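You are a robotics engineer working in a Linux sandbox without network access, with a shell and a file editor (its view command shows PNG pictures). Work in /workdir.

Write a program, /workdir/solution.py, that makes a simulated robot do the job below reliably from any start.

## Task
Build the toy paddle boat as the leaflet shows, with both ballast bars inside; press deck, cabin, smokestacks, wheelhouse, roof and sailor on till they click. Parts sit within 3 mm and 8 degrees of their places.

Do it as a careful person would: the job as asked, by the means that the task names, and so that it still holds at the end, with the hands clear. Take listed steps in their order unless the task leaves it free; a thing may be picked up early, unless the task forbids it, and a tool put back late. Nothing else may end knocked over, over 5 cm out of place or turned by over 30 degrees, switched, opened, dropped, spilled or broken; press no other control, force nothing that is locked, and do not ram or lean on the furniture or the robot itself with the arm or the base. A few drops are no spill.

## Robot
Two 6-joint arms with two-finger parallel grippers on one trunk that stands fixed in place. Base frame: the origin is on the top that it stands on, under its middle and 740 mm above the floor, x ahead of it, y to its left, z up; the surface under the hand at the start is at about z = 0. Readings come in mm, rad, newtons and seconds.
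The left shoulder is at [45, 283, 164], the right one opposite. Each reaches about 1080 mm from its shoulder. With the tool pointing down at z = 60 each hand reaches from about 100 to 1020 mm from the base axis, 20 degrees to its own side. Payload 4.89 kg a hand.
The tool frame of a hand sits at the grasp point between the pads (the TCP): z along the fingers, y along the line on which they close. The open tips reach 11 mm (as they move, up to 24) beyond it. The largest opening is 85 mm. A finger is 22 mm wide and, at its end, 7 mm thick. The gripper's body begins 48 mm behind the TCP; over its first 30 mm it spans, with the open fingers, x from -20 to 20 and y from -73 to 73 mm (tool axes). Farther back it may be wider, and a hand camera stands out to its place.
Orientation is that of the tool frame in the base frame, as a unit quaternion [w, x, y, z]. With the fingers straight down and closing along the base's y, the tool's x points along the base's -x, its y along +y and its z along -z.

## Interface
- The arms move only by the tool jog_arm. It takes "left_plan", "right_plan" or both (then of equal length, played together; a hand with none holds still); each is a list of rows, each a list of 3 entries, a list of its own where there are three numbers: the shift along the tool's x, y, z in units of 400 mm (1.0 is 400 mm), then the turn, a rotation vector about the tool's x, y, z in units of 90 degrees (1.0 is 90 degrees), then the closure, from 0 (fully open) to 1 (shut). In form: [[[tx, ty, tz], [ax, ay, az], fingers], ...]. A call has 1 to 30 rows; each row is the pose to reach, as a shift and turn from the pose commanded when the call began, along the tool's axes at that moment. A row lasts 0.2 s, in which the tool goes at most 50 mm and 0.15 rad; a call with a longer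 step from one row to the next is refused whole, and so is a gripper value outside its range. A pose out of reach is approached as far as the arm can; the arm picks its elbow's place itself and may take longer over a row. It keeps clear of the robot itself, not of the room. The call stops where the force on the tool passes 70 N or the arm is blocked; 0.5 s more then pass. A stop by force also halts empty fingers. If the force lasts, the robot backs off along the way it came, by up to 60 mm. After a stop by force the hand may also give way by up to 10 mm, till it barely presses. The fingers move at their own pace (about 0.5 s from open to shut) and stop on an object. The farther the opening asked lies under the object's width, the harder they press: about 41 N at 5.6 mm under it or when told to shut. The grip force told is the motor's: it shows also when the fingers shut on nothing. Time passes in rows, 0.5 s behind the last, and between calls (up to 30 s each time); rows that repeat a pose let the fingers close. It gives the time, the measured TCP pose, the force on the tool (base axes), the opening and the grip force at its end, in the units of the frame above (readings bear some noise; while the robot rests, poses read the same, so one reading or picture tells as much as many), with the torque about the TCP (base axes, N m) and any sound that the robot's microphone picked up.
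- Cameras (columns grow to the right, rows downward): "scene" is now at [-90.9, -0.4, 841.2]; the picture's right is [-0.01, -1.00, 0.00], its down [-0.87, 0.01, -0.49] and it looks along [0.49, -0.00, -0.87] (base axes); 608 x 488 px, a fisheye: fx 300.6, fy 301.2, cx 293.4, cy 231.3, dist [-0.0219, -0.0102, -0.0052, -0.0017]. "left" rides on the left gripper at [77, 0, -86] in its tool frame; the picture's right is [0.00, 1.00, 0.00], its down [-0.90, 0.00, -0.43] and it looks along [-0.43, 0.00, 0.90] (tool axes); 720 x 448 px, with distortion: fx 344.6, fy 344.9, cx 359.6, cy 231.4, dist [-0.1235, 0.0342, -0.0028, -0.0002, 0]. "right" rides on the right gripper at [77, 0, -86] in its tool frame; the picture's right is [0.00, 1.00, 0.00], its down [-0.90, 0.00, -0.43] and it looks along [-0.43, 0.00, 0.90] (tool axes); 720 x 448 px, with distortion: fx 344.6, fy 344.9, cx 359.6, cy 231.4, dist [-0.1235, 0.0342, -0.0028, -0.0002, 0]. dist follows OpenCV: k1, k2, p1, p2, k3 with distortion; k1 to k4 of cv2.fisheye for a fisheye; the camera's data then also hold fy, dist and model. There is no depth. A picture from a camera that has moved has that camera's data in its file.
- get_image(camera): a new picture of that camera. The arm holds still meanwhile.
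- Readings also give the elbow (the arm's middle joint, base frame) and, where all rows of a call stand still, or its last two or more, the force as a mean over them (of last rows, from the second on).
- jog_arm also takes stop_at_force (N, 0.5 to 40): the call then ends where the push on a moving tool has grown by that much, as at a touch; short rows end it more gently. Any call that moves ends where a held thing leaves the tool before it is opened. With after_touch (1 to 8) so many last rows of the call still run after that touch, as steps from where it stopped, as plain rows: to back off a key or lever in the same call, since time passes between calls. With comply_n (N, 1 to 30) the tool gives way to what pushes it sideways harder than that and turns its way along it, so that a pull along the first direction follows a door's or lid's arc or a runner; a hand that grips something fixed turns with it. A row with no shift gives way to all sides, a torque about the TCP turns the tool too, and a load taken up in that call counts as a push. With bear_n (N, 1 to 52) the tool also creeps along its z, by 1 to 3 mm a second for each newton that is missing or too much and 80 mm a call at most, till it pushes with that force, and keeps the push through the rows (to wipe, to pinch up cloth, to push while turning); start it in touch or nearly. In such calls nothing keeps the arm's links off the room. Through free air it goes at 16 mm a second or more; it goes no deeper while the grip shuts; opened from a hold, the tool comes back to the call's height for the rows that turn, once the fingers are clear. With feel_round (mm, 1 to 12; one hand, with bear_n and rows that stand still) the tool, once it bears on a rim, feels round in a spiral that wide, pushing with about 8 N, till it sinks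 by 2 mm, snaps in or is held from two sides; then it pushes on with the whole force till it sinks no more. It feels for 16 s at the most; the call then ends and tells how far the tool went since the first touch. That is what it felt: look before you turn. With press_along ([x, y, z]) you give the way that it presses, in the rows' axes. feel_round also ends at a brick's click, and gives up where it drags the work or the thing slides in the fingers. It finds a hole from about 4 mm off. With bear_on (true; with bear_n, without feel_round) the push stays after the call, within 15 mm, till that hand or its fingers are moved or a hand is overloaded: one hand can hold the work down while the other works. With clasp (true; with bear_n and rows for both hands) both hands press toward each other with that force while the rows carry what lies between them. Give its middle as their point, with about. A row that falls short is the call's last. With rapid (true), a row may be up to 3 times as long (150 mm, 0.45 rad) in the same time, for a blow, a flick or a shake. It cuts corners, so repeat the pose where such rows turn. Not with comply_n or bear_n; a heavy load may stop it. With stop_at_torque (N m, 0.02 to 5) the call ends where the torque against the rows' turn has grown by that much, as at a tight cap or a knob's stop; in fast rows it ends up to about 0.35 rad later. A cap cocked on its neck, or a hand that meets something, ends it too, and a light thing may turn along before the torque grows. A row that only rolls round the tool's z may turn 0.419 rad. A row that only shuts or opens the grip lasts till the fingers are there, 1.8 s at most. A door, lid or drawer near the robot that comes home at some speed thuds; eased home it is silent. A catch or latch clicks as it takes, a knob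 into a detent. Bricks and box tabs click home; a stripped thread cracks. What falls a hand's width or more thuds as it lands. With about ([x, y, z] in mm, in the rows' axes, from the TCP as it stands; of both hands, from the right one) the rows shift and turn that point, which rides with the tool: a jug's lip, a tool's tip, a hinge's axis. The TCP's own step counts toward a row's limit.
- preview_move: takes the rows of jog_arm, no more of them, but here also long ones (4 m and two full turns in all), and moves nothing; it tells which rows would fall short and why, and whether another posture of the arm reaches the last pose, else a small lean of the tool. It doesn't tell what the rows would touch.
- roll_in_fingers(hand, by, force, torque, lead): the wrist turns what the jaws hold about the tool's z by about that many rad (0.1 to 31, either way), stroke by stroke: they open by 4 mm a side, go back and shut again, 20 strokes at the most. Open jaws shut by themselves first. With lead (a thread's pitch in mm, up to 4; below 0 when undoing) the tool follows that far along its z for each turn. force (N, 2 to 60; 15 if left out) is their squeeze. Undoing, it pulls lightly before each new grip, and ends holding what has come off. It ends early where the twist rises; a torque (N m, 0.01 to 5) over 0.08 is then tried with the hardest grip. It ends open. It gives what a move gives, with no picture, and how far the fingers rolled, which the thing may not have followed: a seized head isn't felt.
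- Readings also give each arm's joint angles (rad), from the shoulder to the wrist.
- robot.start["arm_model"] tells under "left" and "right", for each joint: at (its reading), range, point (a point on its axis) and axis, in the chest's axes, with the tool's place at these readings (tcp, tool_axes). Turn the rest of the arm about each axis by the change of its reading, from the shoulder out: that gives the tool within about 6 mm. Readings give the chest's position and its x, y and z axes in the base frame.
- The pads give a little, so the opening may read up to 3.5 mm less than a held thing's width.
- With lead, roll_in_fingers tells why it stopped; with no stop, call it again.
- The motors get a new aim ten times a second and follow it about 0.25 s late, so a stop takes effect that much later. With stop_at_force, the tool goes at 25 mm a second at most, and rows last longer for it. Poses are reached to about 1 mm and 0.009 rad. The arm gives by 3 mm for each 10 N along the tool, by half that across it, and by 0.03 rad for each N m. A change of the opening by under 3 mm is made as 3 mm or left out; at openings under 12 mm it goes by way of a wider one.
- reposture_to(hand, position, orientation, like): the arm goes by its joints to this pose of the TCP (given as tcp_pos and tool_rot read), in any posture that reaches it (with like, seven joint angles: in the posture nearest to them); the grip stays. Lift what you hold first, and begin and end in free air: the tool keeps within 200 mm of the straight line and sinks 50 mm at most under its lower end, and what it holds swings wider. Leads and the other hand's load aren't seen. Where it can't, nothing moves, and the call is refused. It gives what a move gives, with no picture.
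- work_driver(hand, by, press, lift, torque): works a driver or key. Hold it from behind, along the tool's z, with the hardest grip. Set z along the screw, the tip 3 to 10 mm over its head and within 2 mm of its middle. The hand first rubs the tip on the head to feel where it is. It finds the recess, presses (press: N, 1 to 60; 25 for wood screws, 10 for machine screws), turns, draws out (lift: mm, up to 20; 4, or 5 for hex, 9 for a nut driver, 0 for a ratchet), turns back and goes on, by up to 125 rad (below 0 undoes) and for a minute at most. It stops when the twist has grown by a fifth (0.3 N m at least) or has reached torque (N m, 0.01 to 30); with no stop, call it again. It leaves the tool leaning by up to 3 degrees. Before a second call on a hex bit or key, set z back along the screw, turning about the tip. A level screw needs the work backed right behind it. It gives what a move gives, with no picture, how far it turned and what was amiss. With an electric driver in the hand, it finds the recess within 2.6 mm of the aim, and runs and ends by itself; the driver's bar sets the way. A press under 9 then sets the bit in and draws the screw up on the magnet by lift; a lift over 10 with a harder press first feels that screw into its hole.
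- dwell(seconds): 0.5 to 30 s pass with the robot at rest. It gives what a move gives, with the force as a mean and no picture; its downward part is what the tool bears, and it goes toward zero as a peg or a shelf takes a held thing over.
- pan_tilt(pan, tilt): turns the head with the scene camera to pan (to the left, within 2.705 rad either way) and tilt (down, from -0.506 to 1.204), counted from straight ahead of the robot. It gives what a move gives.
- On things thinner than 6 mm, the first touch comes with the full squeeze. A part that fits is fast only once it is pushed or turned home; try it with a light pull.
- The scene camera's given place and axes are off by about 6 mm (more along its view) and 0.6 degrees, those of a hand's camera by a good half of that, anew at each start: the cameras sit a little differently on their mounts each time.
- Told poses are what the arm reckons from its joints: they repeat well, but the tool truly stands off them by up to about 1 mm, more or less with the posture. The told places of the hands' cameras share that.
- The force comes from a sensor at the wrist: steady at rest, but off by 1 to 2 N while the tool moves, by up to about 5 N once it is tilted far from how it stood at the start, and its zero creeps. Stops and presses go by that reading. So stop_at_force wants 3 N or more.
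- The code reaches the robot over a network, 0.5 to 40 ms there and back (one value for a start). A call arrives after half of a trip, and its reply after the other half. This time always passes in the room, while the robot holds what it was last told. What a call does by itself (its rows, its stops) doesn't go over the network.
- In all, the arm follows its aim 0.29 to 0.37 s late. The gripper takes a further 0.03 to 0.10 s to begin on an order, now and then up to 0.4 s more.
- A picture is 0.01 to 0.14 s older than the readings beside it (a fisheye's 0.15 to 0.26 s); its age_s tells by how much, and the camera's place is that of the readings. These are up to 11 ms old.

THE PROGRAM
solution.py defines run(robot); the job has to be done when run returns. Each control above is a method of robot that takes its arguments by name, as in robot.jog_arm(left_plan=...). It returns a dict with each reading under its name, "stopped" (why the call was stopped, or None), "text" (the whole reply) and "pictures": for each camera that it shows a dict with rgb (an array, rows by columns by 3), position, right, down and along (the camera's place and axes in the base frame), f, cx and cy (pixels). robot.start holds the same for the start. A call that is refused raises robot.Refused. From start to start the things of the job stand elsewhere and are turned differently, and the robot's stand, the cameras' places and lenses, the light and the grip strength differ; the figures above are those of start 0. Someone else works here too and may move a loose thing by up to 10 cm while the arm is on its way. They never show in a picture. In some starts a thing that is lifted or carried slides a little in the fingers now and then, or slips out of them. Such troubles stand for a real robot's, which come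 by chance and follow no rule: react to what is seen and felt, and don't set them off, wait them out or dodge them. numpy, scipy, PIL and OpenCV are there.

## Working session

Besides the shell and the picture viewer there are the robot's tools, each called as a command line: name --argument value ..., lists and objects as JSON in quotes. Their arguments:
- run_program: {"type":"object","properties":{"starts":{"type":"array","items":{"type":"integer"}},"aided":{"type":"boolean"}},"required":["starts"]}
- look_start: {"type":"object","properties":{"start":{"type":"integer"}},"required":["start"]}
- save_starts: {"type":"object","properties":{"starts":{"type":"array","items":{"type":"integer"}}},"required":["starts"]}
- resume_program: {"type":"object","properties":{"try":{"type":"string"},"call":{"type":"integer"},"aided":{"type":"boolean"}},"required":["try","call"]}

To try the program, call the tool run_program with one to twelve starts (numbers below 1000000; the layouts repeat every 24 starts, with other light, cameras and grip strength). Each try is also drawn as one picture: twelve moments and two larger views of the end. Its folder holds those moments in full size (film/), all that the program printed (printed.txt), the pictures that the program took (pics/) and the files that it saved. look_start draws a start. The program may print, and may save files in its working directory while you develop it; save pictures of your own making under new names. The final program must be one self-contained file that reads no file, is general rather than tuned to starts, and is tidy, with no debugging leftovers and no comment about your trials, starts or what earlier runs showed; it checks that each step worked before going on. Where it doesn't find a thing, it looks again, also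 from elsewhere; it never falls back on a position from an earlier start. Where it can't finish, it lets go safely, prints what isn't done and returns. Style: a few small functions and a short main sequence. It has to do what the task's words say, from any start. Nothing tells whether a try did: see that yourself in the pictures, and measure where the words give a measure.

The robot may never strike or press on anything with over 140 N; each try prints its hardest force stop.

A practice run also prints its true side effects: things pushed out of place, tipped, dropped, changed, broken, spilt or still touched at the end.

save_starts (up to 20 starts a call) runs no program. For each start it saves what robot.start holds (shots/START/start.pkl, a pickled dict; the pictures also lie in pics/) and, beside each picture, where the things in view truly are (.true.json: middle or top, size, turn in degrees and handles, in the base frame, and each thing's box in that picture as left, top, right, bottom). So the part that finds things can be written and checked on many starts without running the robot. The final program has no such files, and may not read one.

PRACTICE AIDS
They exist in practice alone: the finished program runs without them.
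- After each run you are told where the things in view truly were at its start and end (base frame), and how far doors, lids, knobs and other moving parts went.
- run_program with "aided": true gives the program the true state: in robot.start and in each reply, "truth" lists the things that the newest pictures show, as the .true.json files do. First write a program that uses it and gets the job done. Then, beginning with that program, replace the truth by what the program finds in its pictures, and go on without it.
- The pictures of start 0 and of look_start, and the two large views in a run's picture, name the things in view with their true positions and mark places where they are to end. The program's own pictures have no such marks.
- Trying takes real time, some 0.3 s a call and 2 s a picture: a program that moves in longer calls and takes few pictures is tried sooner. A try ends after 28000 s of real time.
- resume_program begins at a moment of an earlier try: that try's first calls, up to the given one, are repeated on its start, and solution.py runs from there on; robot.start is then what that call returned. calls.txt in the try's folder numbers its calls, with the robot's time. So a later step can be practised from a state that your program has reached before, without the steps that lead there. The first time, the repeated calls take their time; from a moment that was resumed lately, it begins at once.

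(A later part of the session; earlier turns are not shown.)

```bash
cd /workdir/dev; cat arm.py vision.py
```

```text
from geo import *

# ---------------------------------------------------------------- the arms

UPPER_ARM, FOREARM, WRIST, HAND, SIDESTEP = 425.0, 392.0, 100.0, 242.0, 134.0
FULL_OPENING = 85.0
DOWN = pose(rotation=np.diag([-1.0, 1.0, -1.0]))


def tip_depth(opening):
    """How far the finger tips reach beyond the TCP."""
    return np.sqrt(57.0 ** 2 - (opening / 2 - 5) ** 2) - 32.4


def gripper_boxes(opening, closed_to=None):
    """Boxes (low corner, high corner) round the hand, swept between two openings."""
    inner = opening if closed_to is None else closed_to
    near, far, tip, back = inner / 2, opening / 2, tip_depth(inner), tip_depth(opening)
    finger = np.array([[(-11, near, back - 38), (11, far + 7, tip)],
                       [(-8, near, back - 42), (8, far + 13, tip - 6)],
                       [(-15, near, back - 62), (15, far + 34, tip - 41)],
                       [(-20, near / 2 + 6, -70), (20, far + 14, tip - 56)],
                       [(-15, 40, -98), (15, 66 + opening / 9, tip - 58 - (85 - opening) / 4)]])
    mirrored = finger.copy()
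    mirrored[:, :, 1] = -finger[:, ::-1, 1]
    body = [[(-20, -42, -100), (20, 42, -47)], [(-39, -39, -200), (39, 39, -97)],
            [(-57, -23, -124), (-29, 23, -79)], [(38, -23, -128), (103, 23, -79)]]
    return np.concatenate([finger, mirrored, body])


def box_distance(points, boxes):
    points = np.ascontiguousarray(points.T[:, None], np.float32)
    low, high = np.float32(boxes.transpose(1, 2, 0)[..., None])
    return np.sqrt((np.maximum(np.maximum(low - points, points - high), 0) ** 2).sum(0).min(0))


def beads(start, end, count):
    return [start + (end - start) * f for f in np.linspace(0, 1, count)]


def sphere_gap(centres, radii, others, other_radii):
    a, b = np.float32(centres), np.float32(others).swapaxes(-1, -2)
    apart = np.sqrt(abs((a * a).sum(-1, keepdims=True) - 2 * a @ b + (b * b).sum(-2, keepdims=True)))
    return ((apart - np.float32(other_radii)).min(-1) - radii).min(-1)


class Kinematics:
    """One six-joint arm in its elbow-up posture. All methods take rows of joint angles or poses."""

    RADII = np.repeat([63.0, 61, 54, 57, 41, 42, 42, 40, 30, 26, 22], [3, 4, 11, 4, 11, 5, 4, 5, 2, 4, 2])
    ROOT, MIDDLE, TOOL = slice(0, 18), slice(18, 33), slice(38, None)

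    def __init__(self, side, base, limits):
        self.side, self.base, self.limits = side, np.array(base, float), np.array(limits)

    def frames(self, q):
        q = np.atleast_2d(q).T[:, :, None]
        forward = np.cos(q[0]) * X - self.side * np.sin(q[0]) * Y
        inward = -self.side * np.cross(Z, forward)
        elbow = self.base + UPPER_ARM * (np.sin(q[1]) * forward + np.cos(q[1]) * Z)
        wrist = elbow + FOREARM * (np.sin(q[1] + q[2]) * forward + np.cos(q[1] + q[2]) * Z)
        link = np.cos(q[1] + q[2] - q[3]) * forward - np.sin(q[1] + q[2] - q[3]) * Z
        z = np.cos(q[4]) * inward + self.side * np.sin(q[4]) * np.cross(link, inward)
        x = -np.cos(q[5]) * link + self.side * np.sin(q[5]) * np.cross(z, link)
        tool = np.tile(np.eye(4), (len(z), 1, 1))
        tool[:, :3] = np.stack([x, np.cross(z, x), z, wrist + SIDESTEP * inward + WRIST * link + HAND * z], 2)
        return inward, elbow, wrist, link, tool

    def tool(self, q):
        return self.frames(q)[-1]

    def joints(self, tools, roll=None):
        """Joint angles for tool poses, or for their places and z axes with the wrist at `roll`; NaN if out of reach."""
        tools = np.reshape(tools, (-1, 4, 4))
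        x, z = tools[:, :3, 0], tools[:, :3, 2]
        centre = tools[:, :3, 3] - HAND * z - self.base
        with np.errstate(invalid="ignore"):
            bearing = np.arctan2(centre[:, 1], centre[:, 0]) + self.side * np.arcsin(SIDESTEP / norm(centre[:, :2]))
            forward = np.cos(bearing)[:, None] * X + np.sin(bearing)[:, None] * Y
            across = np.cross(Z, forward)
            link = unit(np.cross(z, across))
            out, up = ((centre - WRIST * link) * forward).sum(1), (centre - WRIST * link)[:, 2]
            elbow = np.arccos((out ** 2 + up ** 2 - UPPER_ARM ** 2 - FOREARM ** 2) / (2 * UPPER_ARM * FOREARM))
            lean = np.arctan2(out, up) - np.arctan2(FOREARM * np.sin(elbow), UPPER_ARM + FOREARM * np.cos(elbow))
            pitch = lean + elbow + np.arctan2(link[:, 2], (link * forward).sum(1))
            swing = np.arccos(np.clip(-self.side * (z * across).sum(1), -1, 1))
            if roll is None:
                roll = np.arctan2(self.side * (x * np.cross(z, link)).sum(1), -(x * link).sum(1))
            q = np.c_[-self.side * bearing, lean, elbow, pitch, swing, roll + 0 * swing]
            q[~(self.room(q) > 0)] = np.nan
        return q

    def room(self, q):
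        """Distance (rad) to the nearest joint limit or straightened joint."""
        spare = np.minimum(q - self.limits[:, 0], self.limits[:, 1] - q).min(-1) - 0.03
        return np.minimum(spare, np.minimum(q[..., 2] - 0.2, 1.2 - abs(q[..., 4] - np.pi / 2)))

    def spheres(self, q):
        """Centres of the spheres (see RADII) that cover the arm down to the knuckles."""
        inward, elbow, wrist, link, tool = self.frames(q)
        base, (x, y, z, tcp) = self.base + 0 * elbow, tool[:, :3].transpose(2, 0, 1)
        centre = tcp - HAND * z
        chain = (beads(base - 100 * Z, base + 20 * Z, 3) + beads(base + 38 * inward, base + 158 * inward, 4)
                 + beads(base + 138 * inward, elbow + 138 * inward, 11) + beads(elbow + 20 * inward, elbow + 150 * inward, 4)
                 + beads(elbow + 7 * inward, wrist + 7 * inward, 11) + beads(wrist - 13 * inward, wrist + 127 * inward, 5)
                 + beads(centre - 120 * link, centre, 4) + beads(centre - 22 * z, tcp - 100 * z, 5)
                 + [tcp - 100 * z + 82 * x, tcp - 100 * z - 40 * x]
                 + [tcp - d * z + s * y for d in (75, 45) for s in (-50, 50)] + beads(tcp - 60 * z, tcp - 25 * z, 2))
        return np.stack(chain, 1)

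    def self_gap(self, spheres):
        return np.minimum(*(sphere_gap(spheres[:, a], self.RADII[a], spheres[:, b], self.RADII[b])
                            for a, b in ((self.ROOT, slice(33, None)), (self.MIDDLE, self.TOOL))))


def leaflet_gap(leaflet, points):
    """Distance to the leaning sheet, the props behind it and its base plate."""
    x, y, z = np.moveaxis(apply(inv(leaflet), points), -1, 0)
    ahead, up = -0.863 * (y + 96) + 0.505 * z, 0.505 * (y + 96) + 0.863 * z
    sheet = [abs(x) - 210, abs(ahead) - 2, up - 306]
    props = [abs(x) - 150, ahead, 0.97 * (y - 97) + 0.24 * z]
    plate = [abs(x) - 210, abs(y) - 97, z - 3]
    return np.min([norm(np.maximum(np.stack(faces, -1), 0)) for faces in (sheet, props, plate)], 0)


POLE = np.array([(0, 0, 30), (0, 0, 65), (0, 0, 100), (-55, -70, 130), *beads(130 * Z, 850 * Z - 110 * X, 19)])
POLE_RADII = np.repeat([70.0, 55, 40, 80], [3, 1, 18, 1])
from parts import *
from arm import *

# ---------------------------------------------------------------- pictures

BOARD_COLOUR = np.array([112.0, 126.0, 123.0])
HUES = {"red": (0, 13), "yellow": (53, 11), "orange": (26, 10), "green": (128, 28), "blue": (222, 20), "wood": (28, 14)}


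def ramp(values, low, high):
    return np.clip((values - low) / (high - low), 0, 1)


class View:
    def __init__(self, picture, mount=np.eye(4), hand=np.empty((0, 3, 3))):
        left, _, right = np.linalg.svd(np.array([picture["right"], picture["down"], picture["along"]]).T)
        self.told, self.hand = pose(picture["position"], left @ right), hand
        self.pose = self.told @ mount
        self.focal, self.middle = np.array([picture["f"], picture["fy"]]), np.array([picture["cx"], picture["cy"]])
        self.lens, self.fisheye = picture["dist"], picture["model"] == "fisheye"
        self.image = cv2.GaussianBlur(np.float32(picture["rgb"]), (0, 0), 0.6)
        self.tint(BOARD_COLOUR)

    def project(self, points):
        local = apply(inv(self.pose), points)
        flat = local[..., :2] / np.maximum(local[..., 2:], 1)
        square = (flat ** 2).sum(-1, keepdims=True) + 1e-12
        if self.fisheye:
            theta = np.arctan(np.sqrt(square))
            flat = flat / np.sqrt(square) * theta * np.polyval([*self.lens[::-1], 1], theta ** 2)
        else:
            k1, k2, p1, p2, k3 = self.lens
            radial = np.polyval([k3, k2, k1, 1], np.minimum(square, 2.5))
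            flat = flat * (radial + 2 * (flat @ [p2, p1])[..., None]) + square * [p2, p1]
        return flat * self.focal + self.middle

    def inside(self, pixels):
        return ((pixels > 4) & (pixels < np.array(self.image.shape[1::-1]) - 5)).all(-1)

    def unobstructed(self, pixels):
        """In the picture and clear of the open fingers."""
        across, down = np.moveaxis((pixels - self.middle) / self.focal, -1, 0)
        return self.inside(pixels) & (self.fisheye | (down < 0.1) | ((abs(across) < 0.26) & (down < 0.49)))

    def balance(self, board):
        """Take the board's colour for the measure of light and colour cast."""
        pixels = self.project(apply(board.pose, grid(*BOARD_SIZE, 10)))
        seen = sample(self.image, pixels[self.unobstructed(pixels)])
        seen = seen[np.ptp(seen, axis=1) < 0.3 * seen.max(1)]
        if len(seen) > 10:
            self.tint(np.median(seen, 0))

    def tint(self, board_colour):
        """Rate how much each pixel looks like each of COLOURS."""
        gain = BOARD_COLOUR / board_colour
        balanced = np.where(self.image.min(2, keepdims=True) > 245, gain.mean(), gain) * self.image
        hue, saturation, value = cv2.split(cv2.cvtColor(np.float32(balanced), cv2.COLOR_RGB2HSV))
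        rates = {name: ramp(abs((hue - centre + 180) % 360 - 180), width + 6, width)
                 * ramp(saturation, 0.15, 0.35) * ramp(value, 15, 35) for name, (centre, width) in HUES.items()}
        rates["orange"] *= ramp(saturation, 0.36, 0.6) / 2 + ramp(value, 70, 130) / 2
        rates["board"] = ramp(balanced @ [-0.5, 1, -0.5] / (balanced.sum(2) + 1), 0.006, 0.018)
        grey = ramp(saturation, 0.33, 0.18)
        rates["white"] = grey * np.maximum(ramp(value, 145, 185), (1 - rates["board"]) * ramp(value, 80, 120))
        rates["black"] = ramp(value, 90, 60)
        rates["steel"] = grey * np.maximum(1 - rates["board"], 0.3 + 0.7 * ramp(value, 145, 170))
        self.rates = np.stack([rates[name] for name in COLOURS]).astype(np.float32)

    def rate(self, colours, pixels):
        whole = np.clip(np.rint(pixels), 0, np.array(self.image.shape[1::-1]) - 1).astype(int)
        return self.rates[colours, whole[..., 1], whole[..., 0]]


def grid(half_x, half_y, spacing):
    x, y = np.meshgrid(np.arange(-half_x, half_x + 0.1, spacing), np.arange(-half_y, half_y + 0.1, spacing))
    return np.stack([x, y, 0 * x], -1)


def sample(image, pixels):
    flat = np.resize(np.float32(pixels), (np.size(pixels) // 2048 + 1, 1024, 2))
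    values = cv2.remap(image, flat, None, cv2.INTER_CUBIC, borderMode=cv2.BORDER_REPLICATE)
    return values.reshape(-1, 3)[:np.size(pixels) // 2].reshape(*np.shape(pixels)[:-1], 3)


def contrast(difference):
    """The size of a colour difference, in which a mere change of brightness counts half."""
    return norm(difference - 0.5 * difference.mean(-1, keepdims=True))


# ---------------------------------------------------------------- fitting shapes to pictures

def hidden(eye, points, triangles):
    a, b, c = np.float32(triangles - eye).transpose(1, 0, 2)
    normals = np.cross(b - a, c - a)
    depth = (normals * a).sum(1)
    a, b, c, normals, depth = (values[depth < 0] for values in (a, b, c, normals, depth))
    rays = np.float32(points - eye - 0.8 * unit(points - eye))
    within = (rays @ np.cross(a, b).T < 0) & (rays @ np.cross(b, c).T < 0) & (rays @ np.cross(c, a).T < 0)
    return (within & (rays @ normals.T < depth)).any(1)


def in_sight(view, thing, points, scenery):
    """Which of a thing's points neither the hand, the thing itself nor the scenery hides."""
    eye = view.pose[:3, 3]
    triangles = [view.hand, apply(thing.pose, thing.shape.triangles)]
    for other in scenery:
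        if other is not thing and other.pose is not None:
            cones = sum(np.degrees(np.arcsin(min(1, t.shape.radius / norm(t.centre() - eye)))) for t in (thing, other))
            if angle(thing.centre() - eye, other.centre() - eye) < cones:
                triangles.append(apply(other.pose, other.shape.triangles))
    return view.inside(view.project(points)) & ~hidden(eye, points, np.vstack(triangles))


def trace(view, thing, scenery, reach):
    """Match a thing's visible edges to the picture's, up to `reach` pixels away.

    Gives the edge points, how far each lies from its match (px), how that changes with the point's place,
    how strong the match is and whether the point is on the outline.
    """
    shape = thing.shape
    facing = ((apply(inv(thing.pose), view.pose[:3, 3]) - shape.edges[:, :1]) * shape.sides).sum(2) > 0
    outline = (facing[:, 0] != facing[:, 1]) | (facing.all(1) & shape.painted)
    visible = outline | (facing.all(1) & shape.creased)
    if shape.shiny:
        outline = visible = (facing & (shape.sides @ thing.pose[2, :3] > 0.85)).any(1)
    index = np.flatnonzero(visible[shape.edge_of])
    index = index[in_sight(view, thing, apply(thing.pose, shape.edge_points[index]), scenery)]
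    points, ends = apply(thing.pose, shape.edge_points[index]), apply(thing.pose, shape.edges[shape.edge_of[index]])
    pixels = view.project(points)
    gradient = (view.project(points[:, None] + 0.01 * np.eye(3)) - pixels[:, None]) / 0.01
    along = unit(np.einsum("ni,nij->nj", ends[:, 1] - ends[:, 0], gradient))
    across = along @ [[0, 1], [-1, 0]]
    steps = np.arange(-reach - 1, reach + 1.01, 0.25)
    profile = sum(sample(view.image, (pixels + k * along)[:, None] + steps[:, None] * across[:, None]) for k in (-1, 0, 1)) / 3
    slope = contrast(profile[:, 4:] - profile[:, :-4])
    before, peak, after, steps = slope[:, :-2], slope[:, 1:-1], slope[:, 2:], steps[3:-3]
    height = peak * ((peak >= after) & (peak > before))
    best = np.arange(len(index)), np.argmax(height * np.exp(-0.5 * (steps / reach) ** 2), 1)
    misses = steps[best[1]] + np.clip((before - after)[best] / (8 * (before - 2 * peak + after)[best] - 1e-6), -0.125, 0.125)
    return points, misses, np.einsum("nij,nj->ni", gradient, across), ramp(height[best], 3, 18), outline[shape.edge_of[index]]


def fit(things, views, scenery, spread, reaches=(5, 4, 3, 2, 1.5, 1.5), frame=None):
    """Move things as one till their edges match the views; `spread` (mm, rad) is what to expect in `frame`."""
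    frame = pose(things[0].centre()) if frame is None else frame
    relative = [inv(frame) @ thing.pose for thing in things]
    stiffness, correction = 1 / np.square(spread), np.zeros(6)
    for reach in reaches:
        normal, pull, moved = np.diag(stiffness), -stiffness * correction, frame @ twist(correction)
        for view in views:
            points, misses, gradients, strength, outline = map(np.concatenate, zip(*(
                trace(view, thing, scenery, reach) for thing in things)))
            weights = strength * np.where(outline, 1, 0.5) / (1 + (misses / (0.3 * reach)) ** 2)
            weights *= min(1, 60 / (weights.sum() + 1)) / 0.35 ** 2
            rows = np.c_[gradients @ frame[:3, :3], np.cross(points - moved[:3, 3], gradients) @ frame[:3, :3]]
            normal += rows.T @ (rows * weights[:, None])
            pull += rows.T @ (weights * misses)
        correction += np.linalg.solve(normal, pull)
        for thing, offset in zip(things, relative):
            thing.pose = frame @ twist(correction) @ offset


def evidence(thing, views, scenery):
    """The shares of a thing's visible edges and surface that the views bear out, and how much of it they show."""
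    edges, paint, shown = [np.zeros(2)], [np.zeros(2)], 0
    points, normals, colours = thing.shape.skin
    points, normals = apply(thing.pose, points), normals @ thing.pose[:3, :3].T
    for view in views:
        _, misses, _, strength, outline = trace(view, thing, scenery, 2)
        weights = np.where(outline, 1, 0.5)
        edges.append([weights @ (strength * ramp(abs(misses), 1.6, 0.6)), weights.sum()])
        front = ((unit(view.pose[:3, 3] - points) * normals).sum(1) > 0.25) & (normals[:, 2] > (0.85 if thing.shape.shiny else -2))
        seen = np.flatnonzero(front)[in_sight(view, thing, points[front], scenery)]
        paint.append([view.rate(colours[seen], view.project(points[seen])).sum(), len(seen)])
        shown = max(shown, len(seen) / max(1, front.sum()))
    return *(good / max(count, 10) for good, count in (np.sum(edges, 0), np.sum(paint, 0))), shown


def likeness(shape, poses, views, blur):
    """A quick rating of many poses by the contrast across the outline, taken `blur` mm to each side."""
    points, sides = shape.edge_points, shape.sides[shape.edge_of]
    total, count = np.zeros(len(poses)), np.zeros(len(poses))
    for view in views:
        eyes = np.einsum("pji,pj->pi", poses[:, :3, :3], view.pose[:3, 3] - poses[:, :3, 3])
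        facing = np.tensordot(eyes, sides, (1, 2)) > (sides * points[:, None]).sum(2)
        if shape.shiny:
            facing &= np.tensordot(poses[:, 2, :3], sides, (1, 2)) > 0.85
        which, index = np.nonzero(facing[..., 0] != facing[..., 1])
        edges = shape.edges[shape.edge_of[index]]
        outward = unit(np.cross(edges[:, 1] - edges[:, 0], points[index] - eyes[which]))
        behind = sides[index, facing[which, index, 0].astype(int)] if shape.shiny else sides[index].sum(1)
        outward *= blur * np.sign((outward * behind).sum(1))[:, None]
        inner, outer = (view.project(np.einsum("nij,nj->ni", poses[which, :3, :3], points[index] + way) + poses[which, :3, 3])
                        for way in (-outward, outward))
        colours = shape.colours[shape.edge_of[index], facing[which, index, 1].astype(int)]
        step = ramp(contrast(sample(view.image, inner) - sample(view.image, outer)), 4, 40)
        rating = view.rate(colours, inner) * (0.2 + step) - 0.2 * view.rate(colours, outer)
        seen = view.unobstructed(outer)
        total += np.bincount(which, rating * seen, len(poses))
        count += np.bincount(which, 0.1 + 0.9 * seen, len(poses))
    return total / np.maximum(count, 1)
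```

```bash
cd /workdir/dev; cat finder.py motion.py
```

```text
from vision import *

# ---------------------------------------------------------------- finding things

ON_THE_LEVEL = (20, 20, 0.01, 1e-4, 1e-4, 0.2)
ANY_WAY = (8, 8, 0.5, 0.1, 0.1, 0.3)


def poses_round(frame, half_size, spacing, yaws, rest=np.eye(4)):
    spots = np.array([frame @ pose(spot) for spot in grid(*half_size, spacing).reshape(-1, 3)])
    return (spots[:, None] @ np.array([turn(Z, yaw) @ rest for yaw in yaws])).reshape(-1, 4, 4)


def best_of(thing, poses, views, blur):
    ratings = likeness(thing.shape, poses, views, blur)
    thing.pose = poses[ratings.argmax()]
    return ratings.max()


def unclaimed(view, things, colour):
    """A copy of the view that shows a colour only where none of the things accounts for it."""
    claimed = np.zeros(view.image.shape[:2], np.uint8)
    alike = [COLOURS.index(c) for c in ("white", "black", "steel")] if colour >= COLOURS.index("white") else [colour]
    for thing in things:
        triangles = apply(thing.pose, thing.shape.triangles)
        ahead = (apply(inv(view.pose), triangles)[..., 2] > 20).all(1)
        claims = np.isin(thing.shape.paints, alike) | (thing.shape is LEAFLET)
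        for claim in (False, True) if claimed.any() else (True,):
            for corners in view.project(triangles[ahead & (claims == claim)]):
                cv2.fillConvexPoly(claimed, np.int32(np.rint(corners)), int(claim))
    view = copy.copy(view)
    view.rates = view.rates.copy()
    view.rates[colour] *= 1 - cv2.dilate(claimed, np.ones((5, 5)))
    return view


def seeds(shape, views, spots, count):
    """The spots of a grid round which the views show most of a shape's telling colour."""
    total, seen = 0, 0
    for view in views:
        pixels = view.project(spots)
        clear = view.unobstructed(pixels)
        total, seen = total + view.rate(shape.beacon[0], pixels) * clear, seen + clear
    blur = 0.25 * shape.radius / norm(spots[0, 1, :2] - spots[0, 0, :2])
    rates = cv2.GaussianBlur(np.float32(total / np.maximum(seen, 1)), (0, 0), blur)
    rates -= cv2.morphologyEx(rates, cv2.MORPH_OPEN, np.ones((int(10 * blur),) * 2))
    peaks = np.flatnonzero((rates >= cv2.dilate(rates, np.ones((7, 7)))) & (rates > 0.1))
    chosen = []
    for spot in spots.reshape(-1, 3)[peaks[np.argsort(-rates.flat[peaks])]]:
        if len(chosen) < count and all(norm(spot - known) > shape.radius for known in chosen):
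            chosen.append(spot)
    return chosen


def showing(thing, views):
    return [view for view in views if view.unobstructed(view.project(thing.centre()))]


def quality(thing, views, scenery):
    edges, paint, shown = evidence(thing, views, scenery)
    return edges * min(1, 0.2 + paint) * min(1, shown / 0.3)


def guesses(part, views, area, rests):
    """Likely poses of a part that lies on a grid of spots, the likeliest first."""
    found, size, probe = [], part.shape.radius, Thing(part.name, part.shape)
    for rest in rests:
        lift = 1.2 * apply(rest, part.shape.beacon[1])[2] * Z
        period = 360 / part.order if abs(rest[2, 2]) > 0.9 else 180 if part.reversible else 360
        for spot in seeds(part.shape, views, area + lift, 16):
            near = [view for view in views if view.unobstructed(view.project(spot))]
            for start in np.arange(0, period, 180):
                yaws = start + np.arange(0, min(period, 180), 15)
                best_of(probe, poses_round(pose(spot - lift), (size / 5,) * 2, size / 5, yaws, rest), near, 1.5 + size / 15)
                rough = pose(rotation=probe.pose[:3, :3]) @ pose(-part.shape.centre)
                finer = poses_round(pose(probe.centre()), (size / 7,) * 2, size / 14, (-8, -4, 0, 4, 8), rough)
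                found.append((best_of(probe, finer, near, 1.5), probe.pose))
    return [where for _, where in sorted(found, key=first, reverse=True)]


def find(part, views, areas, scenery, rests, hops=0):
    """Fit a part where it was, where the views suggest, and at random hops from the best fit; tells how good that is."""
    others = [thing for thing in scenery if thing is not part]
    views = [unclaimed(view, others, part.shape.beacon[0]) for view in views]
    starts = [part.pose] * (part.pose is not None)
    for area in areas:
        starts += guesses(part, views, area, rests)[:3 + 2 * len(rests)]
    best, random = (0, None), np.random.default_rng(0)
    for k in range(len(starts) + hops):
        if k < len(starts):
            part.pose = starts[k]
        elif best[0] > 0.05:
            centre = pose(apply(best[1], part.shape.centre))
            hop = twist(random.normal(0, 2, 6) / np.repeat([1, 0.8 * part.shape.radius], 3))
            part.pose = centre @ hop @ inv(centre) @ best[1]
        else:
            break
        fit([part], showing(part, views), others, ANY_WAY, (8, 6, 5, 4, 3, 2, 2, 1.5))
        tilt = np.degrees(np.arccos(min(1, abs(part.pose[2, :3]).max())))
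        best = max(best, (quality(part, showing(part, views), others) * (1 - 0.005 * tilt), part.pose), key=first)
    rating, part.pose = best
    return rating


def settle(part, views, board, scenery):
    """Lay a part that was fitted nearly level exactly on the board or the table, unless it lies across the board's edge."""
    if part.order == ROUND and abs(part.pose[2, 2]) < 0.8:
        part.pose = part.pose @ turn(Z, np.degrees(np.arctan2(-part.pose[2, 0], part.pose[2, 1])))
    axis, centre = part.pose[:3, np.argmax(abs(part.pose[2, :3]))], pose(part.centre())
    axis = axis * np.sign(axis[2])
    level = centre @ turn(unit(np.cross(axis, Z)), angle(axis, Z)) @ inv(centre) @ part.pose
    corners, height = apply(level, part.shape.corners), floor(board, part.centre(), overhang=-6)
    gap = corners[:, 2].min() - height
    if angle(axis, Z) < 6 and abs(gap) < 3.5 and floor(board, corners).max() == height:
        part.pose = shift(z=-gap) @ level
        fit([part], views, scenery, (3, 3, 0.01, 1e-4, 1e-4, 0.1), (4, 3, 2, 1.5, 1.5))
from vision import *

# ---------------------------------------------------------------- moving an arm


class Setback(Exception):
    """A step did not work out."""


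def between(start, end, fractions):
    step = untwist(inv(start) @ end)
    return np.array([start @ twist(step * fraction) for fraction in fractions])


class Arm(Kinematics):
    def __init__(self, cell, name, side):
        start = cell.robot.start
        model = start["arm_model"][name]
        super().__init__(side, np.add(model["point"][0], start["chest position"]), np.delete(model["range"], 2, 0))
        self.cell, self.name, self.opening = cell, name, FULL_OPENING
        self.lens = inv(self.pose()) @ View(start["pictures"][name]).told
        self.mount, self.calibrated = np.eye(4), False
        self.load = self.grip = self.width = self.berth = None

    def read(self, key):
        return np.array(self.cell.reading[f"{self.name}_{key}"])

    def pose(self):
        return pose(self.read("tcp_pos"), Rotation.from_quat(np.roll(self.read("tool_rot"), -1)).as_matrix())

    def angles(self):
        return np.delete(self.read("joint angles"), 2)

    def boxes(self):
        """Boxes round the hand and what it holds."""
        if not self.load:
            return gripper_boxes(self.opening)
        corners = apply(self.grip, self.load.shape.corners)
        return np.concatenate([gripper_boxes(self.read("grip_width")), [[corners.min(0), corners.max(0)]]])

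    def play(self, tools, **options):
        """Run through the tool poses; tells why the robot stopped, if it did."""
        for done in range(0, len(tools), 30):
            steps = [untwist(inv(self.pose()) @ tool) for tool in tools[done:done + 30]]
            rows = [[list(step[:3] / 400), list(step[3:] * 2 / np.pi), 1 - self.opening / FULL_OPENING] for step in steps]
            try:
                self.cell.reading = self.cell.robot.jog_arm(**{f"{self.name}_plan": rows}, **options)
            except self.cell.robot.Refused as refusal:
                raise Setback(f"a move was refused: {refusal}") from refusal
            self.cell.clicks += "snap" in self.cell.reading["text"]
            if self.load:
                self.load.pose = self.pose() @ self.grip
            if self.cell.reading["stopped"]:
                break
        return self.cell.reading["stopped"]

    def reach(self, tools):
        stopped = self.play(tools)
        if stopped or norm(self.pose()[:3, 3] - tools[-1][:3, 3]) > 6:
            raise Setback(f"the {self.name} arm fell short: {stopped or 'out of reach'}")

    def line(self, goal, stride):
        step = untwist(inv(self.pose()) @ goal)
        count = int(max(norm(step[:3]) / stride, norm(step[3:]) / 0.1)) + 1
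        return between(self.pose(), goal, np.arange(1, count + 1) / count)

    def move(self, goal, stride=20):
        self.reach(self.line(goal, stride))

    def feel(self, goal, stride=2, force=4):
        """Move gently toward the goal; tells whether a touch ended the move."""
        return bool(self.play(self.line(goal, stride), stop_at_force=force))

    def set_fingers(self, opening):
        self.opening = float(np.clip(opening, 0, FULL_OPENING))
        self.play([self.pose()])

    def headroom(self, tool):
        """How far the hand and its load must rise from a pose to be above everything near them."""
        points = Space(self.cell, self, without=[self.load]).points
        top = points[norm(points[:, :2] - tool[:2, 3]) < 130, 2].max(initial=45)
        return max(0, top + 11 - apply(tool, box_corners(self.boxes()))[:, 2].min())

    def rise(self):
        self.play(self.line(shift(z=self.headroom(self.pose())) @ self.pose(), 10))

    def release(self, spread):
        self.load = None
        self.set_fingers(self.width + spread)
        self.rise()

    def fold(self):
        """Raise the forearm, then lean back, which takes the arm away from whatever stands on the table."""
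        swivel, lean, *_, roll = self.angles()
        for lean, forearm in ((lean, max(0.9, lean + 0.5)), (-0.55, 0.75)):
            goal = np.array([swivel, lean, forearm - lean, forearm, np.pi / 2, roll])
            self.reach(self.tool(np.linspace(self.angles(), goal, int(abs(goal - self.angles()).max() / 0.05) + 2)[1:]))
        self.berth = self.pose()

    def leg(self, start, end):
        """Joint angles along a straight line between two postures."""
        a, b = self.tool([start, end])
        count = int(max(norm(a[:3, 3] - b[:3, 3]) / 30, abs(end - start).max() / 0.08)) + 1
        while True:
            share = np.linspace(0, 1, count + 1)
            tools = a + (b - a) * share[:, None, None]
            tools[:, :3, 2] = unit(tools[:, :3, 2])
            q = self.joints(tools, roll=start[5] + (end[5] - start[5]) * share)
            if count > 150 or not abs(np.diff(q, axis=0)).sum(1).max() > 0.2 and largest_turn(self.tool(q)) < 0.13:
                return q
            count += count // 3 + 1

    def routes(self, goal):
        """Ways to the goal, the lowest and most direct first, each as the postures at its corners."""
        start = self.pose()

        def raised(tool, level):
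            return self.joints(shift(z=max(0, level - tool[2, 3])) @ tool)[0]

        origin, last = self.angles(), self.joints(goal)[0]
        for level in (0, 70, 85, 100, 120, 145, 180, 230, 300, 380):
            yield [origin, raised(start, level), raised(goal, level), last]
        for _ in range(150):
            level = self.cell.random.uniform(80, 450)
            middle = (start[:3, 3] + goal[:3, 3]) / 2 + self.cell.random.normal(0, 130, 3)
            via = self.joints(pose([*middle[:2], level]) @ DOWN, roll=(origin[5] + last[5]) / 2)[0]
            yield [origin, raised(start, min(level, 150)), via, raised(goal, min(level, 150)), last]

    def travel(self, goal):
        """Go to a pose by a way that is clear of everything known."""
        space = Space(self.cell, self, without=[self.load])
        least = min(0, np.nanmin(space.arm_gap(np.array([self.angles(), self.joints(goal)[0]]))) - 2)
        for corners in self.routes(goal):
            if np.isnan(corners).any():
                continue
            legs = [self.leg(a, b) for a, b in zip(corners, corners[1:])]
            if all(len(q) < 150 and (space.arm_gap(q) > least).all() for q in legs) and \
                    all(space.passable(self.tool(q), self.boxes()) for q in legs[1:-1]):
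                for q in legs:
                    if abs(q[-1] - q[0]).max() > 0.006:
                        self.reach(self.tool(q[1:]))
                return self.move(goal) if norm(self.pose()[:3, 3] - goal[:3, 3]) > 2 else None
        raise Setback(f"the {self.name} arm has no clear way")

    def picture(self):
        self.cell.reading = self.cell.robot.dwell(seconds=0.5)
        hand = [prism("black", rectangle(*(high - low)[:2] / 2, *(high + low)[:2] / 2), low[2], high[2], at=self.pose())
                for low, high in gripper_boxes(self.read("grip_width")) + [[-0.5], [0.5]]]
        view = View(self.cell.robot.get_image(camera=self.name)["pictures"][self.name], self.mount, Shape(*hand).triangles)
        view.balance(self.cell.board)
        return view


def largest_turn(tools):
    cosines = (np.einsum("nij,nij->n", tools[1:, :3, :3], tools[:-1, :3, :3]) - 1) / 2
    return np.arccos(np.clip(cosines, -1, 1)).max()


class Space:
    """Clearances of one arm and its hand from all that is known to stand around."""

    def __init__(self, cell, arm, without=(), above=-np.inf):
        self.cell, self.arm = cell, arm
        things = [thing for thing in cell.scenery() if thing not in (cell.leaflet, *without)]
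        self.points = np.vstack([apply(thing.pose, thing.shape.cloud) for thing in things])
        self.tree, self.points = cKDTree(self.points[::5]), self.points[self.points[:, 2] > above]
        other = next(other for other in cell.arms if other is not arm)
        resting = other.spheres(other.joints(other.berth))[0]
        self.fixed, self.fixed_radii = np.vstack([POLE, resting]), np.r_[POLE_RADII, other.RADII + 15]

    def arm_gap(self, q):
        """Room to spare round the arm in each posture; NaN where there is no posture."""
        gaps, known = np.full(len(q), np.nan), ~np.isnan(q).any(1)
        if known.any():
            spheres, radii, outer = self.arm.spheres(q[known]), self.arm.RADII, slice(22, 44)
            gaps[known] = np.min([
                (leaflet_gap(self.cell.leaflet.pose, spheres) - radii).min(1) - self.cell.leaflet_margin,
                sphere_gap(spheres, radii, self.fixed, self.fixed_radii),
                (self.tree.query(spheres[:, outer], distance_upper_bound=85)[0] - radii[outer]).min(1) - 10,
                (spheres[:, outer, 2] - radii[outer]).min(1) - 25,
                self.arm.self_gap(spheres)], 0)
        return gaps

    def floor_gap(self, tools, boxes):
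        corners = box_corners(boxes) @ tools[:, :3, :3].transpose(0, 2, 1) + tools[:, None, :3, 3]
        return (corners[..., 2] - floor(self.cell.board, corners, overhang=4)).min(1)

    def hand_gap(self, tool, boxes, enough=10):
        """The hand's distance from the things on the table, up to `enough`."""
        low, high = (apply(tool, box_corners(boxes)).min(0) - enough, apply(tool, box_corners(boxes)).max(0) + enough)
        x, y, z = self.points.T
        near = self.points[(x > low[0]) & (x < high[0]) & (y > low[1]) & (y < high[1]) & (z > low[2])]
        return box_distance(apply(inv(tool), near), boxes).min(initial=enough)

    def passable(self, tools, boxes):
        corners = box_corners(boxes) @ tools[:, :3, :3].transpose(0, 2, 1) + tools[:, None, :3, 3]
        level = 52 if all(part.pose is not None for part in self.cell.parts) else 85
        return (corners[..., 2].min() > level and leaflet_gap(self.cell.leaflet.pose, corners).min() > 8
                and all(self.hand_gap(tool, boxes) >= 10 for tool in tools))

    def strain(self, tools, way=(np.eye(4),)):
        """The cost of each tool pose for the arm, infinite if it can't also be held after each shift of `way`."""
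        q = self.arm.joints(tools)
        gaps = np.min([self.arm_gap(self.arm.joints(step @ tools)) for step in way], 0)
        with np.errstate(invalid="ignore"):
            cost = (10 * ramp(gaps, 30, 0) + 10 * ramp(self.arm.room(q), 0.3, 0) + abs(q - self.arm.angles()).max(1)
                    + self.cell.random.uniform(0, 1e-3 + self.cell.restlessness, len(q)))
            return np.where(gaps > 0, cost, np.inf)


def box_corners(boxes):
    return boxes[:, list(itertools.product((0, 1), repeat=3)), [0, 1, 2]].reshape(-1, 3)
```

```bash
cd /workdir/dev; cat cell.py plan.py
```

```text
from motion import *
from finder import *

# ---------------------------------------------------------------- the robot and what it knows

class Cell:
    def __init__(self, robot):
        self.robot, self.reading = robot, robot.start
        self.random, self.restlessness, self.clicks = np.random.default_rng(0), 0, 0
        self.hull, self.board, self.leaflet = Thing("hull", HULL), Thing("board", BOARD), Thing("leaflet", LEAFLET)
        self.parts, self.leaflet_margin = kit(), 40
        self.arms, self.active = [Arm(self, "left", 1), Arm(self, "right", -1)], None

    def scenery(self):
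        return [thing for thing in (self.board, self.leaflet, self.hull, *self.parts) if thing.pose is not None]

    def boat(self):
        return [self.hull, *(part for part in self.parts if part.seat is not None)]

    def use(self, arm):
        """Only one arm is out at a time."""
        if self.active not in (None, arm):
            self.active.travel(self.active.berth)
        self.active = arm
        if not arm.calibrated:
            self.calibrate(arm)

    def switching_cost(self, arm):
        return (8 if self.active not in (None, arm) else 0) + (0 if arm.calibrated else 4)

    def viewpoint(self, arm, points, distance, slant, unlike):
        """The best tool pose for a picture of the points, with its cost."""
        points = points.reshape(-1, 3)
        target, ray = points.mean(0), turn(Y, -14)[:3, 2]
        ranges = distance * np.array([1, 1.3, 1.7])
        leans = [np.eye(4)] + [turn(Z, way) @ turn(Y, lean) @ turn(Z, -way) for lean in (15, 30) for way in range(0, 360, 45)]
        turned = (np.array(leans)[:, None] @ np.array([turn(Z, yaw) @ DOWN for yaw in range(0, 360, 30)])).reshape(-1, 4, 4)
        tools = np.vstack([pose(target) @ turned @ pose(-arm.lens[:3, 3] - far * ray) for far in ranges])
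        space = Space(self, arm)
        cameras = tools @ arm.lens
        x, y, z = np.einsum("pji,pnj->ipn", cameras[:, :3, :3], points - cameras[:, None, :3, 3])
        framed = (abs(x) < 1.05 * z) & (y > -0.66 * z) & ((y < 0.09 * z) | ((abs(x) < 0.25 * z) & (y < 0.47 * z)))
        steepness = np.degrees(np.arccos(-tools[:, 2, :3] @ ray))
        cost = (space.strain(tools) + 60 * (1 - framed.mean(1)) + np.repeat([0, 7, 16], len(turned))
                + 0.3 * abs(steepness - slant) + 10 * (1 + tools[:, 2, 2]))
        for view in unlike:
            cost += 12 * ramp(unit(cameras[:, :2, 3] - target[:2]) @ unit(view.pose[:2, 3] - target[:2]), -0.3, 1)
            cost += 8 * ramp(cameras[:, :3, 0] @ view.pose[:3, 0], -0.3, 1)
        blinds = np.vstack([apply(thing.pose, thing.shape.triangles) for thing in (self.leaflet, *self.boat())])
        boxes = arm.boxes() if arm.load else gripper_boxes(FULL_OPENING)

        def rate(k):
            if not space.passable(tools[k:k + 1], boxes):
                return np.inf, None
            return cost[k] + 40 * hidden(cameras[k, :3, 3], points, blinds).mean(), tools[k]

        return cheapest(cost, rate)

    def look(self, points, distance, slant=20, unlike=(), arm=None):
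        """Take a picture of the points from about this distance and angle, and from another side than `unlike`."""
        options = [(cost + self.switching_cost(each), each, tool) for each in ([arm] if arm else self.arms)
                   for cost, tool in [self.viewpoint(each, points, distance, slant, unlike)]]
        cost, arm, tool = min(options, key=first)
        if np.isinf(cost):
            raise Setback("no arm can take the picture")
        self.use(arm)
        arm.opening = arm.opening if arm.load else FULL_OPENING
        arm.travel(tool)
        return arm.picture()

    def look_twice(self, centre, size, distance, slant):
        points = centre + grid(size, size, size / 2)
        view = self.look(points, distance, slant)
        return [view, self.look(points, distance, slant, [view], self.active)]

    def track_boat(self, views):
        """Fit the boat anew if the views show enough of it: it is light and shifts when touched."""
        before, top = self.hull.pose, [thing for thing in self.boat() if thing.shape in (HULL, DECK)][-1]
        if evidence(top, views, self.scenery())[2] > 0.15:
            fit(self.boat(), views, self.scenery(), (3, 3, 0.01, 1e-4, 1e-4, 0.03), (6, 4, 3, 2, 1.5, 1.5))
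        log("  boat", untwist(inv(before) @ self.hull.pose)[[0, 1, 5]] * [1, 1, 57], np.array(evidence(top, views, self.scenery())), self.robot.check(self.hull))

    def orient(self):
        """Find hull, board and leaflet with the scene camera."""
        for pan in (0, 0.5, -0.5):
            self.robot.pan_tilt(pan=pan, tilt=1.05)
            self.reading = self.robot.dwell(seconds=0.5)
            views = [View(self.robot.get_image(camera="scene")["pictures"]["scene"])]
            for spot in seeds(HULL, views, grid(600, 750, 5) + (450, 0, 25), 1):
                best_of(self.hull, poses_round(shift(*spot[:2], BOARD_TOP), (18, 18), 9, range(0, 360, 8), shift(5)), views, 6)
                fit([self.hull], views, [], ON_THE_LEVEL, (3, 2, 2, 1.5))
                self.board.pose = self.hull.pose @ inv(HULL_ON_BOARD)
                views[0].balance(self.board)
                fit([self.hull, self.board], views, [self.hull], ON_THE_LEVEL)
                behind = self.board.pose @ shift(0, 310, -BOARD_TOP)
                best_of(self.leaflet, poses_round(behind, (210, 105), 15, range(-32, 33, 4)), views, 10)
                fit([self.leaflet], views, [], ON_THE_LEVEL)
                if evidence(self.hull, views, [])[1] > 0.75 and evidence(self.leaflet, views, [])[0] > 0.45:
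                    return
        raise Setback("the hull or the leaflet is not in sight")

    def carry(self, things, change):
        for thing in things:
            thing.pose = change @ thing.pose

    def calibrate(self, arm):
        """Measure how the hand's camera sits on its mount, from pictures of the hull taken from all round."""
        rough, arm.calibrated = not any(each.calibrated for each in self.arms), True
        views, marks = [], []
        for distance in (300, 220, 220, 220):
            view = self.look(apply(self.hull.pose, grid(110, 40, 20) + (-20, 0, 33)), distance, 20, views, arm)
            before = self.hull.pose
            best_of(self.hull, poses_round(before, (12, 12) if views else (44, 44), 4, (-2, 0, 2)), [view], 3)
            self.carry(self.boat()[1:], self.hull.pose @ inv(before))
            fit(self.boat(), [view], self.scenery(), (10, 10, 4, 0.01, 0.01, 0.05), (6, 5, 4, 3, 2, 2, 1.5, 1.5))
            log(arm.name, "view", self.hull.pose[:3, 3], np.array(evidence(self.hull, [view], self.scenery())))
            views.append(view)
            marks.append(view.project(apply(self.hull.pose, HULL.corners)))
            arm.mount, level = solve_mount(views, marks, before)
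            self.carry(self.boat(), level @ inv(self.hull.pose))
            if rough:
                self.carry([self.board, self.leaflet], level @ inv(before))
            log(arm.name, "calib", untwist(arm.mount) * [1, 1, 1, 1e3, 1e3, 1e3], self.hull.pose[:3, 3], round(heading(self.hull.pose), 2))
        self.leaflet_margin = 18

    def ground(self, points):
        return points * (1, 1, 0) + floor(self.board, points)[..., None] * Z

    def survey(self):
        """Find the loose parts in pictures of the board and the table round it."""
        views = [self.look(apply(self.board.pose, grid(140, 180, 30) + (x, -30, 15)), 400, 10) for x in (-270, 0, 270)]
        fit([self.board], views, self.scenery(), ON_THE_LEVEL, (10, 7, 5, 3, 2, 1.5))
        area = self.ground(apply(self.board.pose, grid(450, 230, 3)))
        loose = [part for part in self.parts if part.seat is None]
        for part in loose:
            part.pose = None
        for part in sorted(loose, key=lambda part: (part.shape.shiny, -np.prod(np.ptp(part.shape.corners, axis=0)))):
            rating = find(part, views, [area], self.scenery(), part.rests[:1])
            log("survey", part.name, round(rating, 2), self.robot.check(part))
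            if rating < 0.25:
                part.pose = None


def solve_mount(views, marks, guess):
    """The camera's offset on its mount and the level pose of the hull that put the hull's corners on the marks."""
    def unpack(unknowns):
        return twist(unknowns[:6]), guess @ twist([*unknowns[6:8], 0, 0, 0, unknowns[8]])

    def errors(unknowns):
        mount, hull = unpack(unknowns)
        for view in views:
            view.pose = view.told @ mount
        misses = [view.project(apply(hull, HULL.corners)) - seen for view, seen in zip(views, marks)]
        return np.r_[np.ravel(misses) / 3, unknowns[:6] / np.repeat([3, 0.007], 3)]

    solution = least_squares(errors, np.zeros(9), x_scale="jac").x
    log("  rms", np.sqrt((errors(solution)[:-6].reshape(len(views), -1) ** 2).mean(1)) * 3)
    return unpack(solution)


def log(*words):
    with open("log.txt", "a") as file:
        print(*words, file=file)
from cell import *

# ---------------------------------------------------------------- choosing grasps

PICK_SPREAD, RELEASE_SPREAD = 14, 9
DETOUR_WORTH = 40


class Grasp:
    """A way to hold a part: the tool's pose in the part's frame, the width between the pads and how poor a hold it is."""

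    def __init__(self, tool, width, cost=0):
        self.tool, self.width, self.cost = tool, width, cost


@cache
def grasps(part):
    skin, found = part.shape.surface(spacing=1.2)[0], []
    for rank, (pinch, width) in enumerate(part.pinches):
        tip = tip_depth(width)
        for lean, back in itertools.product(range(0, 360 if part.order % 2 else 181, 15), (0, 2, 4, 6)):
            tool = pinch @ turn(Y, lean) @ DOWN @ shift(z=2 - back - tip)
            x, y, z = apply(inv(tool), skin).T
            touched = ((abs(y) > width / 2 - 1.2) & (abs(x) < 11) & (z < tip) & (z > tip - 37)).sum()
            if touched and box_distance(apply(inv(tool), part.shape.cloud), gripper_boxes(width + 3)).min() > 0.7:
                found.append((touched, rank, tool, width))
    most = max(found, key=first)[0]
    return [Grasp(tool @ flip, width, rank + 4 * np.log2(most / touched) ** 1.3)
            for touched, rank, tool, width in found if touched > 0.2 * most for flip in (np.eye(4), turn(Z, 180))]


def way_in(tool):
    """The direction from which open fingers come down on either side of a part."""
    return unit(Z - tool[2, 1] * tool[:3, 1])


class Stances:
    """The tool poses in which each of some grasps holds a part at each of some targets, with their costs."""

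    def __init__(self, space, holds, targets, spread):
        self.space, self.tools = space, targets @ np.array([hold.tool for hold in holds])[:, None]
        self.boxes = [gripper_boxes(min(FULL_OPENING, hold.width + spread), hold.width) for hold in holds]
        lean = np.degrees(np.arccos(np.clip(-self.tools[..., 2, 2], -1, 1)))
        cant = np.degrees(np.arcsin(np.clip(abs(self.tools[..., 2, 1]), 0, 1)))
        self.costs = np.where((lean < 65) & (cant < 35), 0.06 * lean + 0.002 * lean ** 2 + 0.1 * cant, np.inf)
        for costs, tools, boxes in zip(self.costs, self.tools, self.boxes):
            open_to = np.isfinite(costs)
            costs[open_to] += crowding(space.floor_gap(tools[open_to], boxes)) / 2
        open_to = np.isfinite(self.costs)
        self.costs[open_to] += space.strain(self.tools[open_to], way=[shift(z=z) for z in (0, 70)])

    def best(self, hold):
        def rate(k):
            tool = self.tools[hold, k]
            gap = np.inf
            for up in (0, 7, 15, 25, 40, 60):
                gap = min(gap, self.space.hand_gap(pose(up * way_in(tool)) @ tool, self.boxes[hold])) if gap else 0
            return self.costs[hold, k] + crowding(gap), tool

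        return cheapest(self.costs[hold], rate)


def crowding(gap):
    return np.where(gap > 0.8, 8 / np.clip(gap, 0.8, 10) - 0.8, np.inf)


def seat_targets(cell, part):
    taken = [other.seat for other in cell.parts if other is not part and other.seats is part.seats]
    return np.vstack([cell.hull.pose @ seat @ part.likenesses for k, seat in enumerate(part.seats) if k not in taken])


def choose_grasp(cell, part, targets):
    """The best (arm, grasp, tool pose) to pick a part up so that it can be put down at one of the targets."""
    holds, options = grasps(part), []
    for arm in cell.arms:
        space = Space(cell, arm, without=[part])
        picks = Stances(space, holds, part.pose @ part.likenesses, PICK_SPREAD)
        usable = np.flatnonzero(np.isfinite(picks.costs.min(1)))
        if len(usable):
            places = Stances(space, [holds[k] for k in usable], targets, RELEASE_SPREAD)
            own = np.array([holds[k].cost for k in usable]) + cell.switching_cost(arm)

            def rate(k):
                cost, tool = picks.best(usable[k])
                return own[k] + cost + (places.best(k)[0] if np.isfinite(cost) else 0), (arm, holds[usable[k]].width, tool)

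            options.append(cheapest(own + picks.costs[usable].min(1) + places.costs.min(1), rate))
    return min(options, key=first, default=(np.inf, None))


def free_spots(cell, part, count=3):
    """Spots on the board with room round them, near the boat."""
    size = part.shape.radius
    spots = apply(cell.board.pose, grid(*BOARD_SIZE - min(size, 45) - 15, 10).reshape(-1, 3))
    things = [thing for thing in cell.scenery() if thing is not part]
    room = cKDTree(np.vstack([apply(thing.pose, thing.shape.cloud)[:, :2] for thing in things])).query(spots[:, :2])[0] - size
    chosen = []
    for k in np.argsort(0.1 * norm(spots - cell.hull.centre()) - np.minimum(room, 50)):
        if len(chosen) < count and room[k] > -0.1 * size and all(norm(spots[k] - spot) > 120 for spot in chosen):
            chosen.append(spots[k])
    return chosen


def resting_places(cell, part):
    """Poses in which a part can be laid down on the board."""
    places = []
    for rest in part.rests:
        corners, centre = apply(rest, part.shape.corners), apply(rest, part.shape.centre)
        if norm(corners[corners[:, 2] < 0.5, :2] - centre[:2]).max() > 0.3 * centre[2]:
            yaws = [0] if part.order == ROUND and abs(rest[2, 2]) > 0.9 else range(0, 360, 60)
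            places += [pose(spot) @ turn(Z, yaw) @ shift(*-centre[:2]) @ rest for spot in free_spots(cell, part) for yaw in yaws]
    return places


def plan_transfer(cell, part):
    """How to pick a part up and the poses to bring it to: its seats, or a resting place from which to reach them."""
    seats, start = seat_targets(cell, part), part.pose
    direct, pick = choose_grasp(cell, part, seats)
    best = direct, (pick, cell.hull, seats)
    if direct > DETOUR_WORTH:
        for place in resting_places(cell, part):
            cost, pick = choose_grasp(cell, part, place @ part.likenesses)
            if cost < best[0]:
                part.pose = place
                onward = min(choose_grasp(cell, part, seats)[0], 200)
                best, part.pose = min(best, (cost + onward, (pick, cell.board, place @ part.likenesses)), key=first), start
    log("plan", part.name, round(direct, 1), round(best[0], 1))
    if np.isinf(best[0]):
        raise Setback(f"no hand can take the {part.name}")
    return best[1]
```

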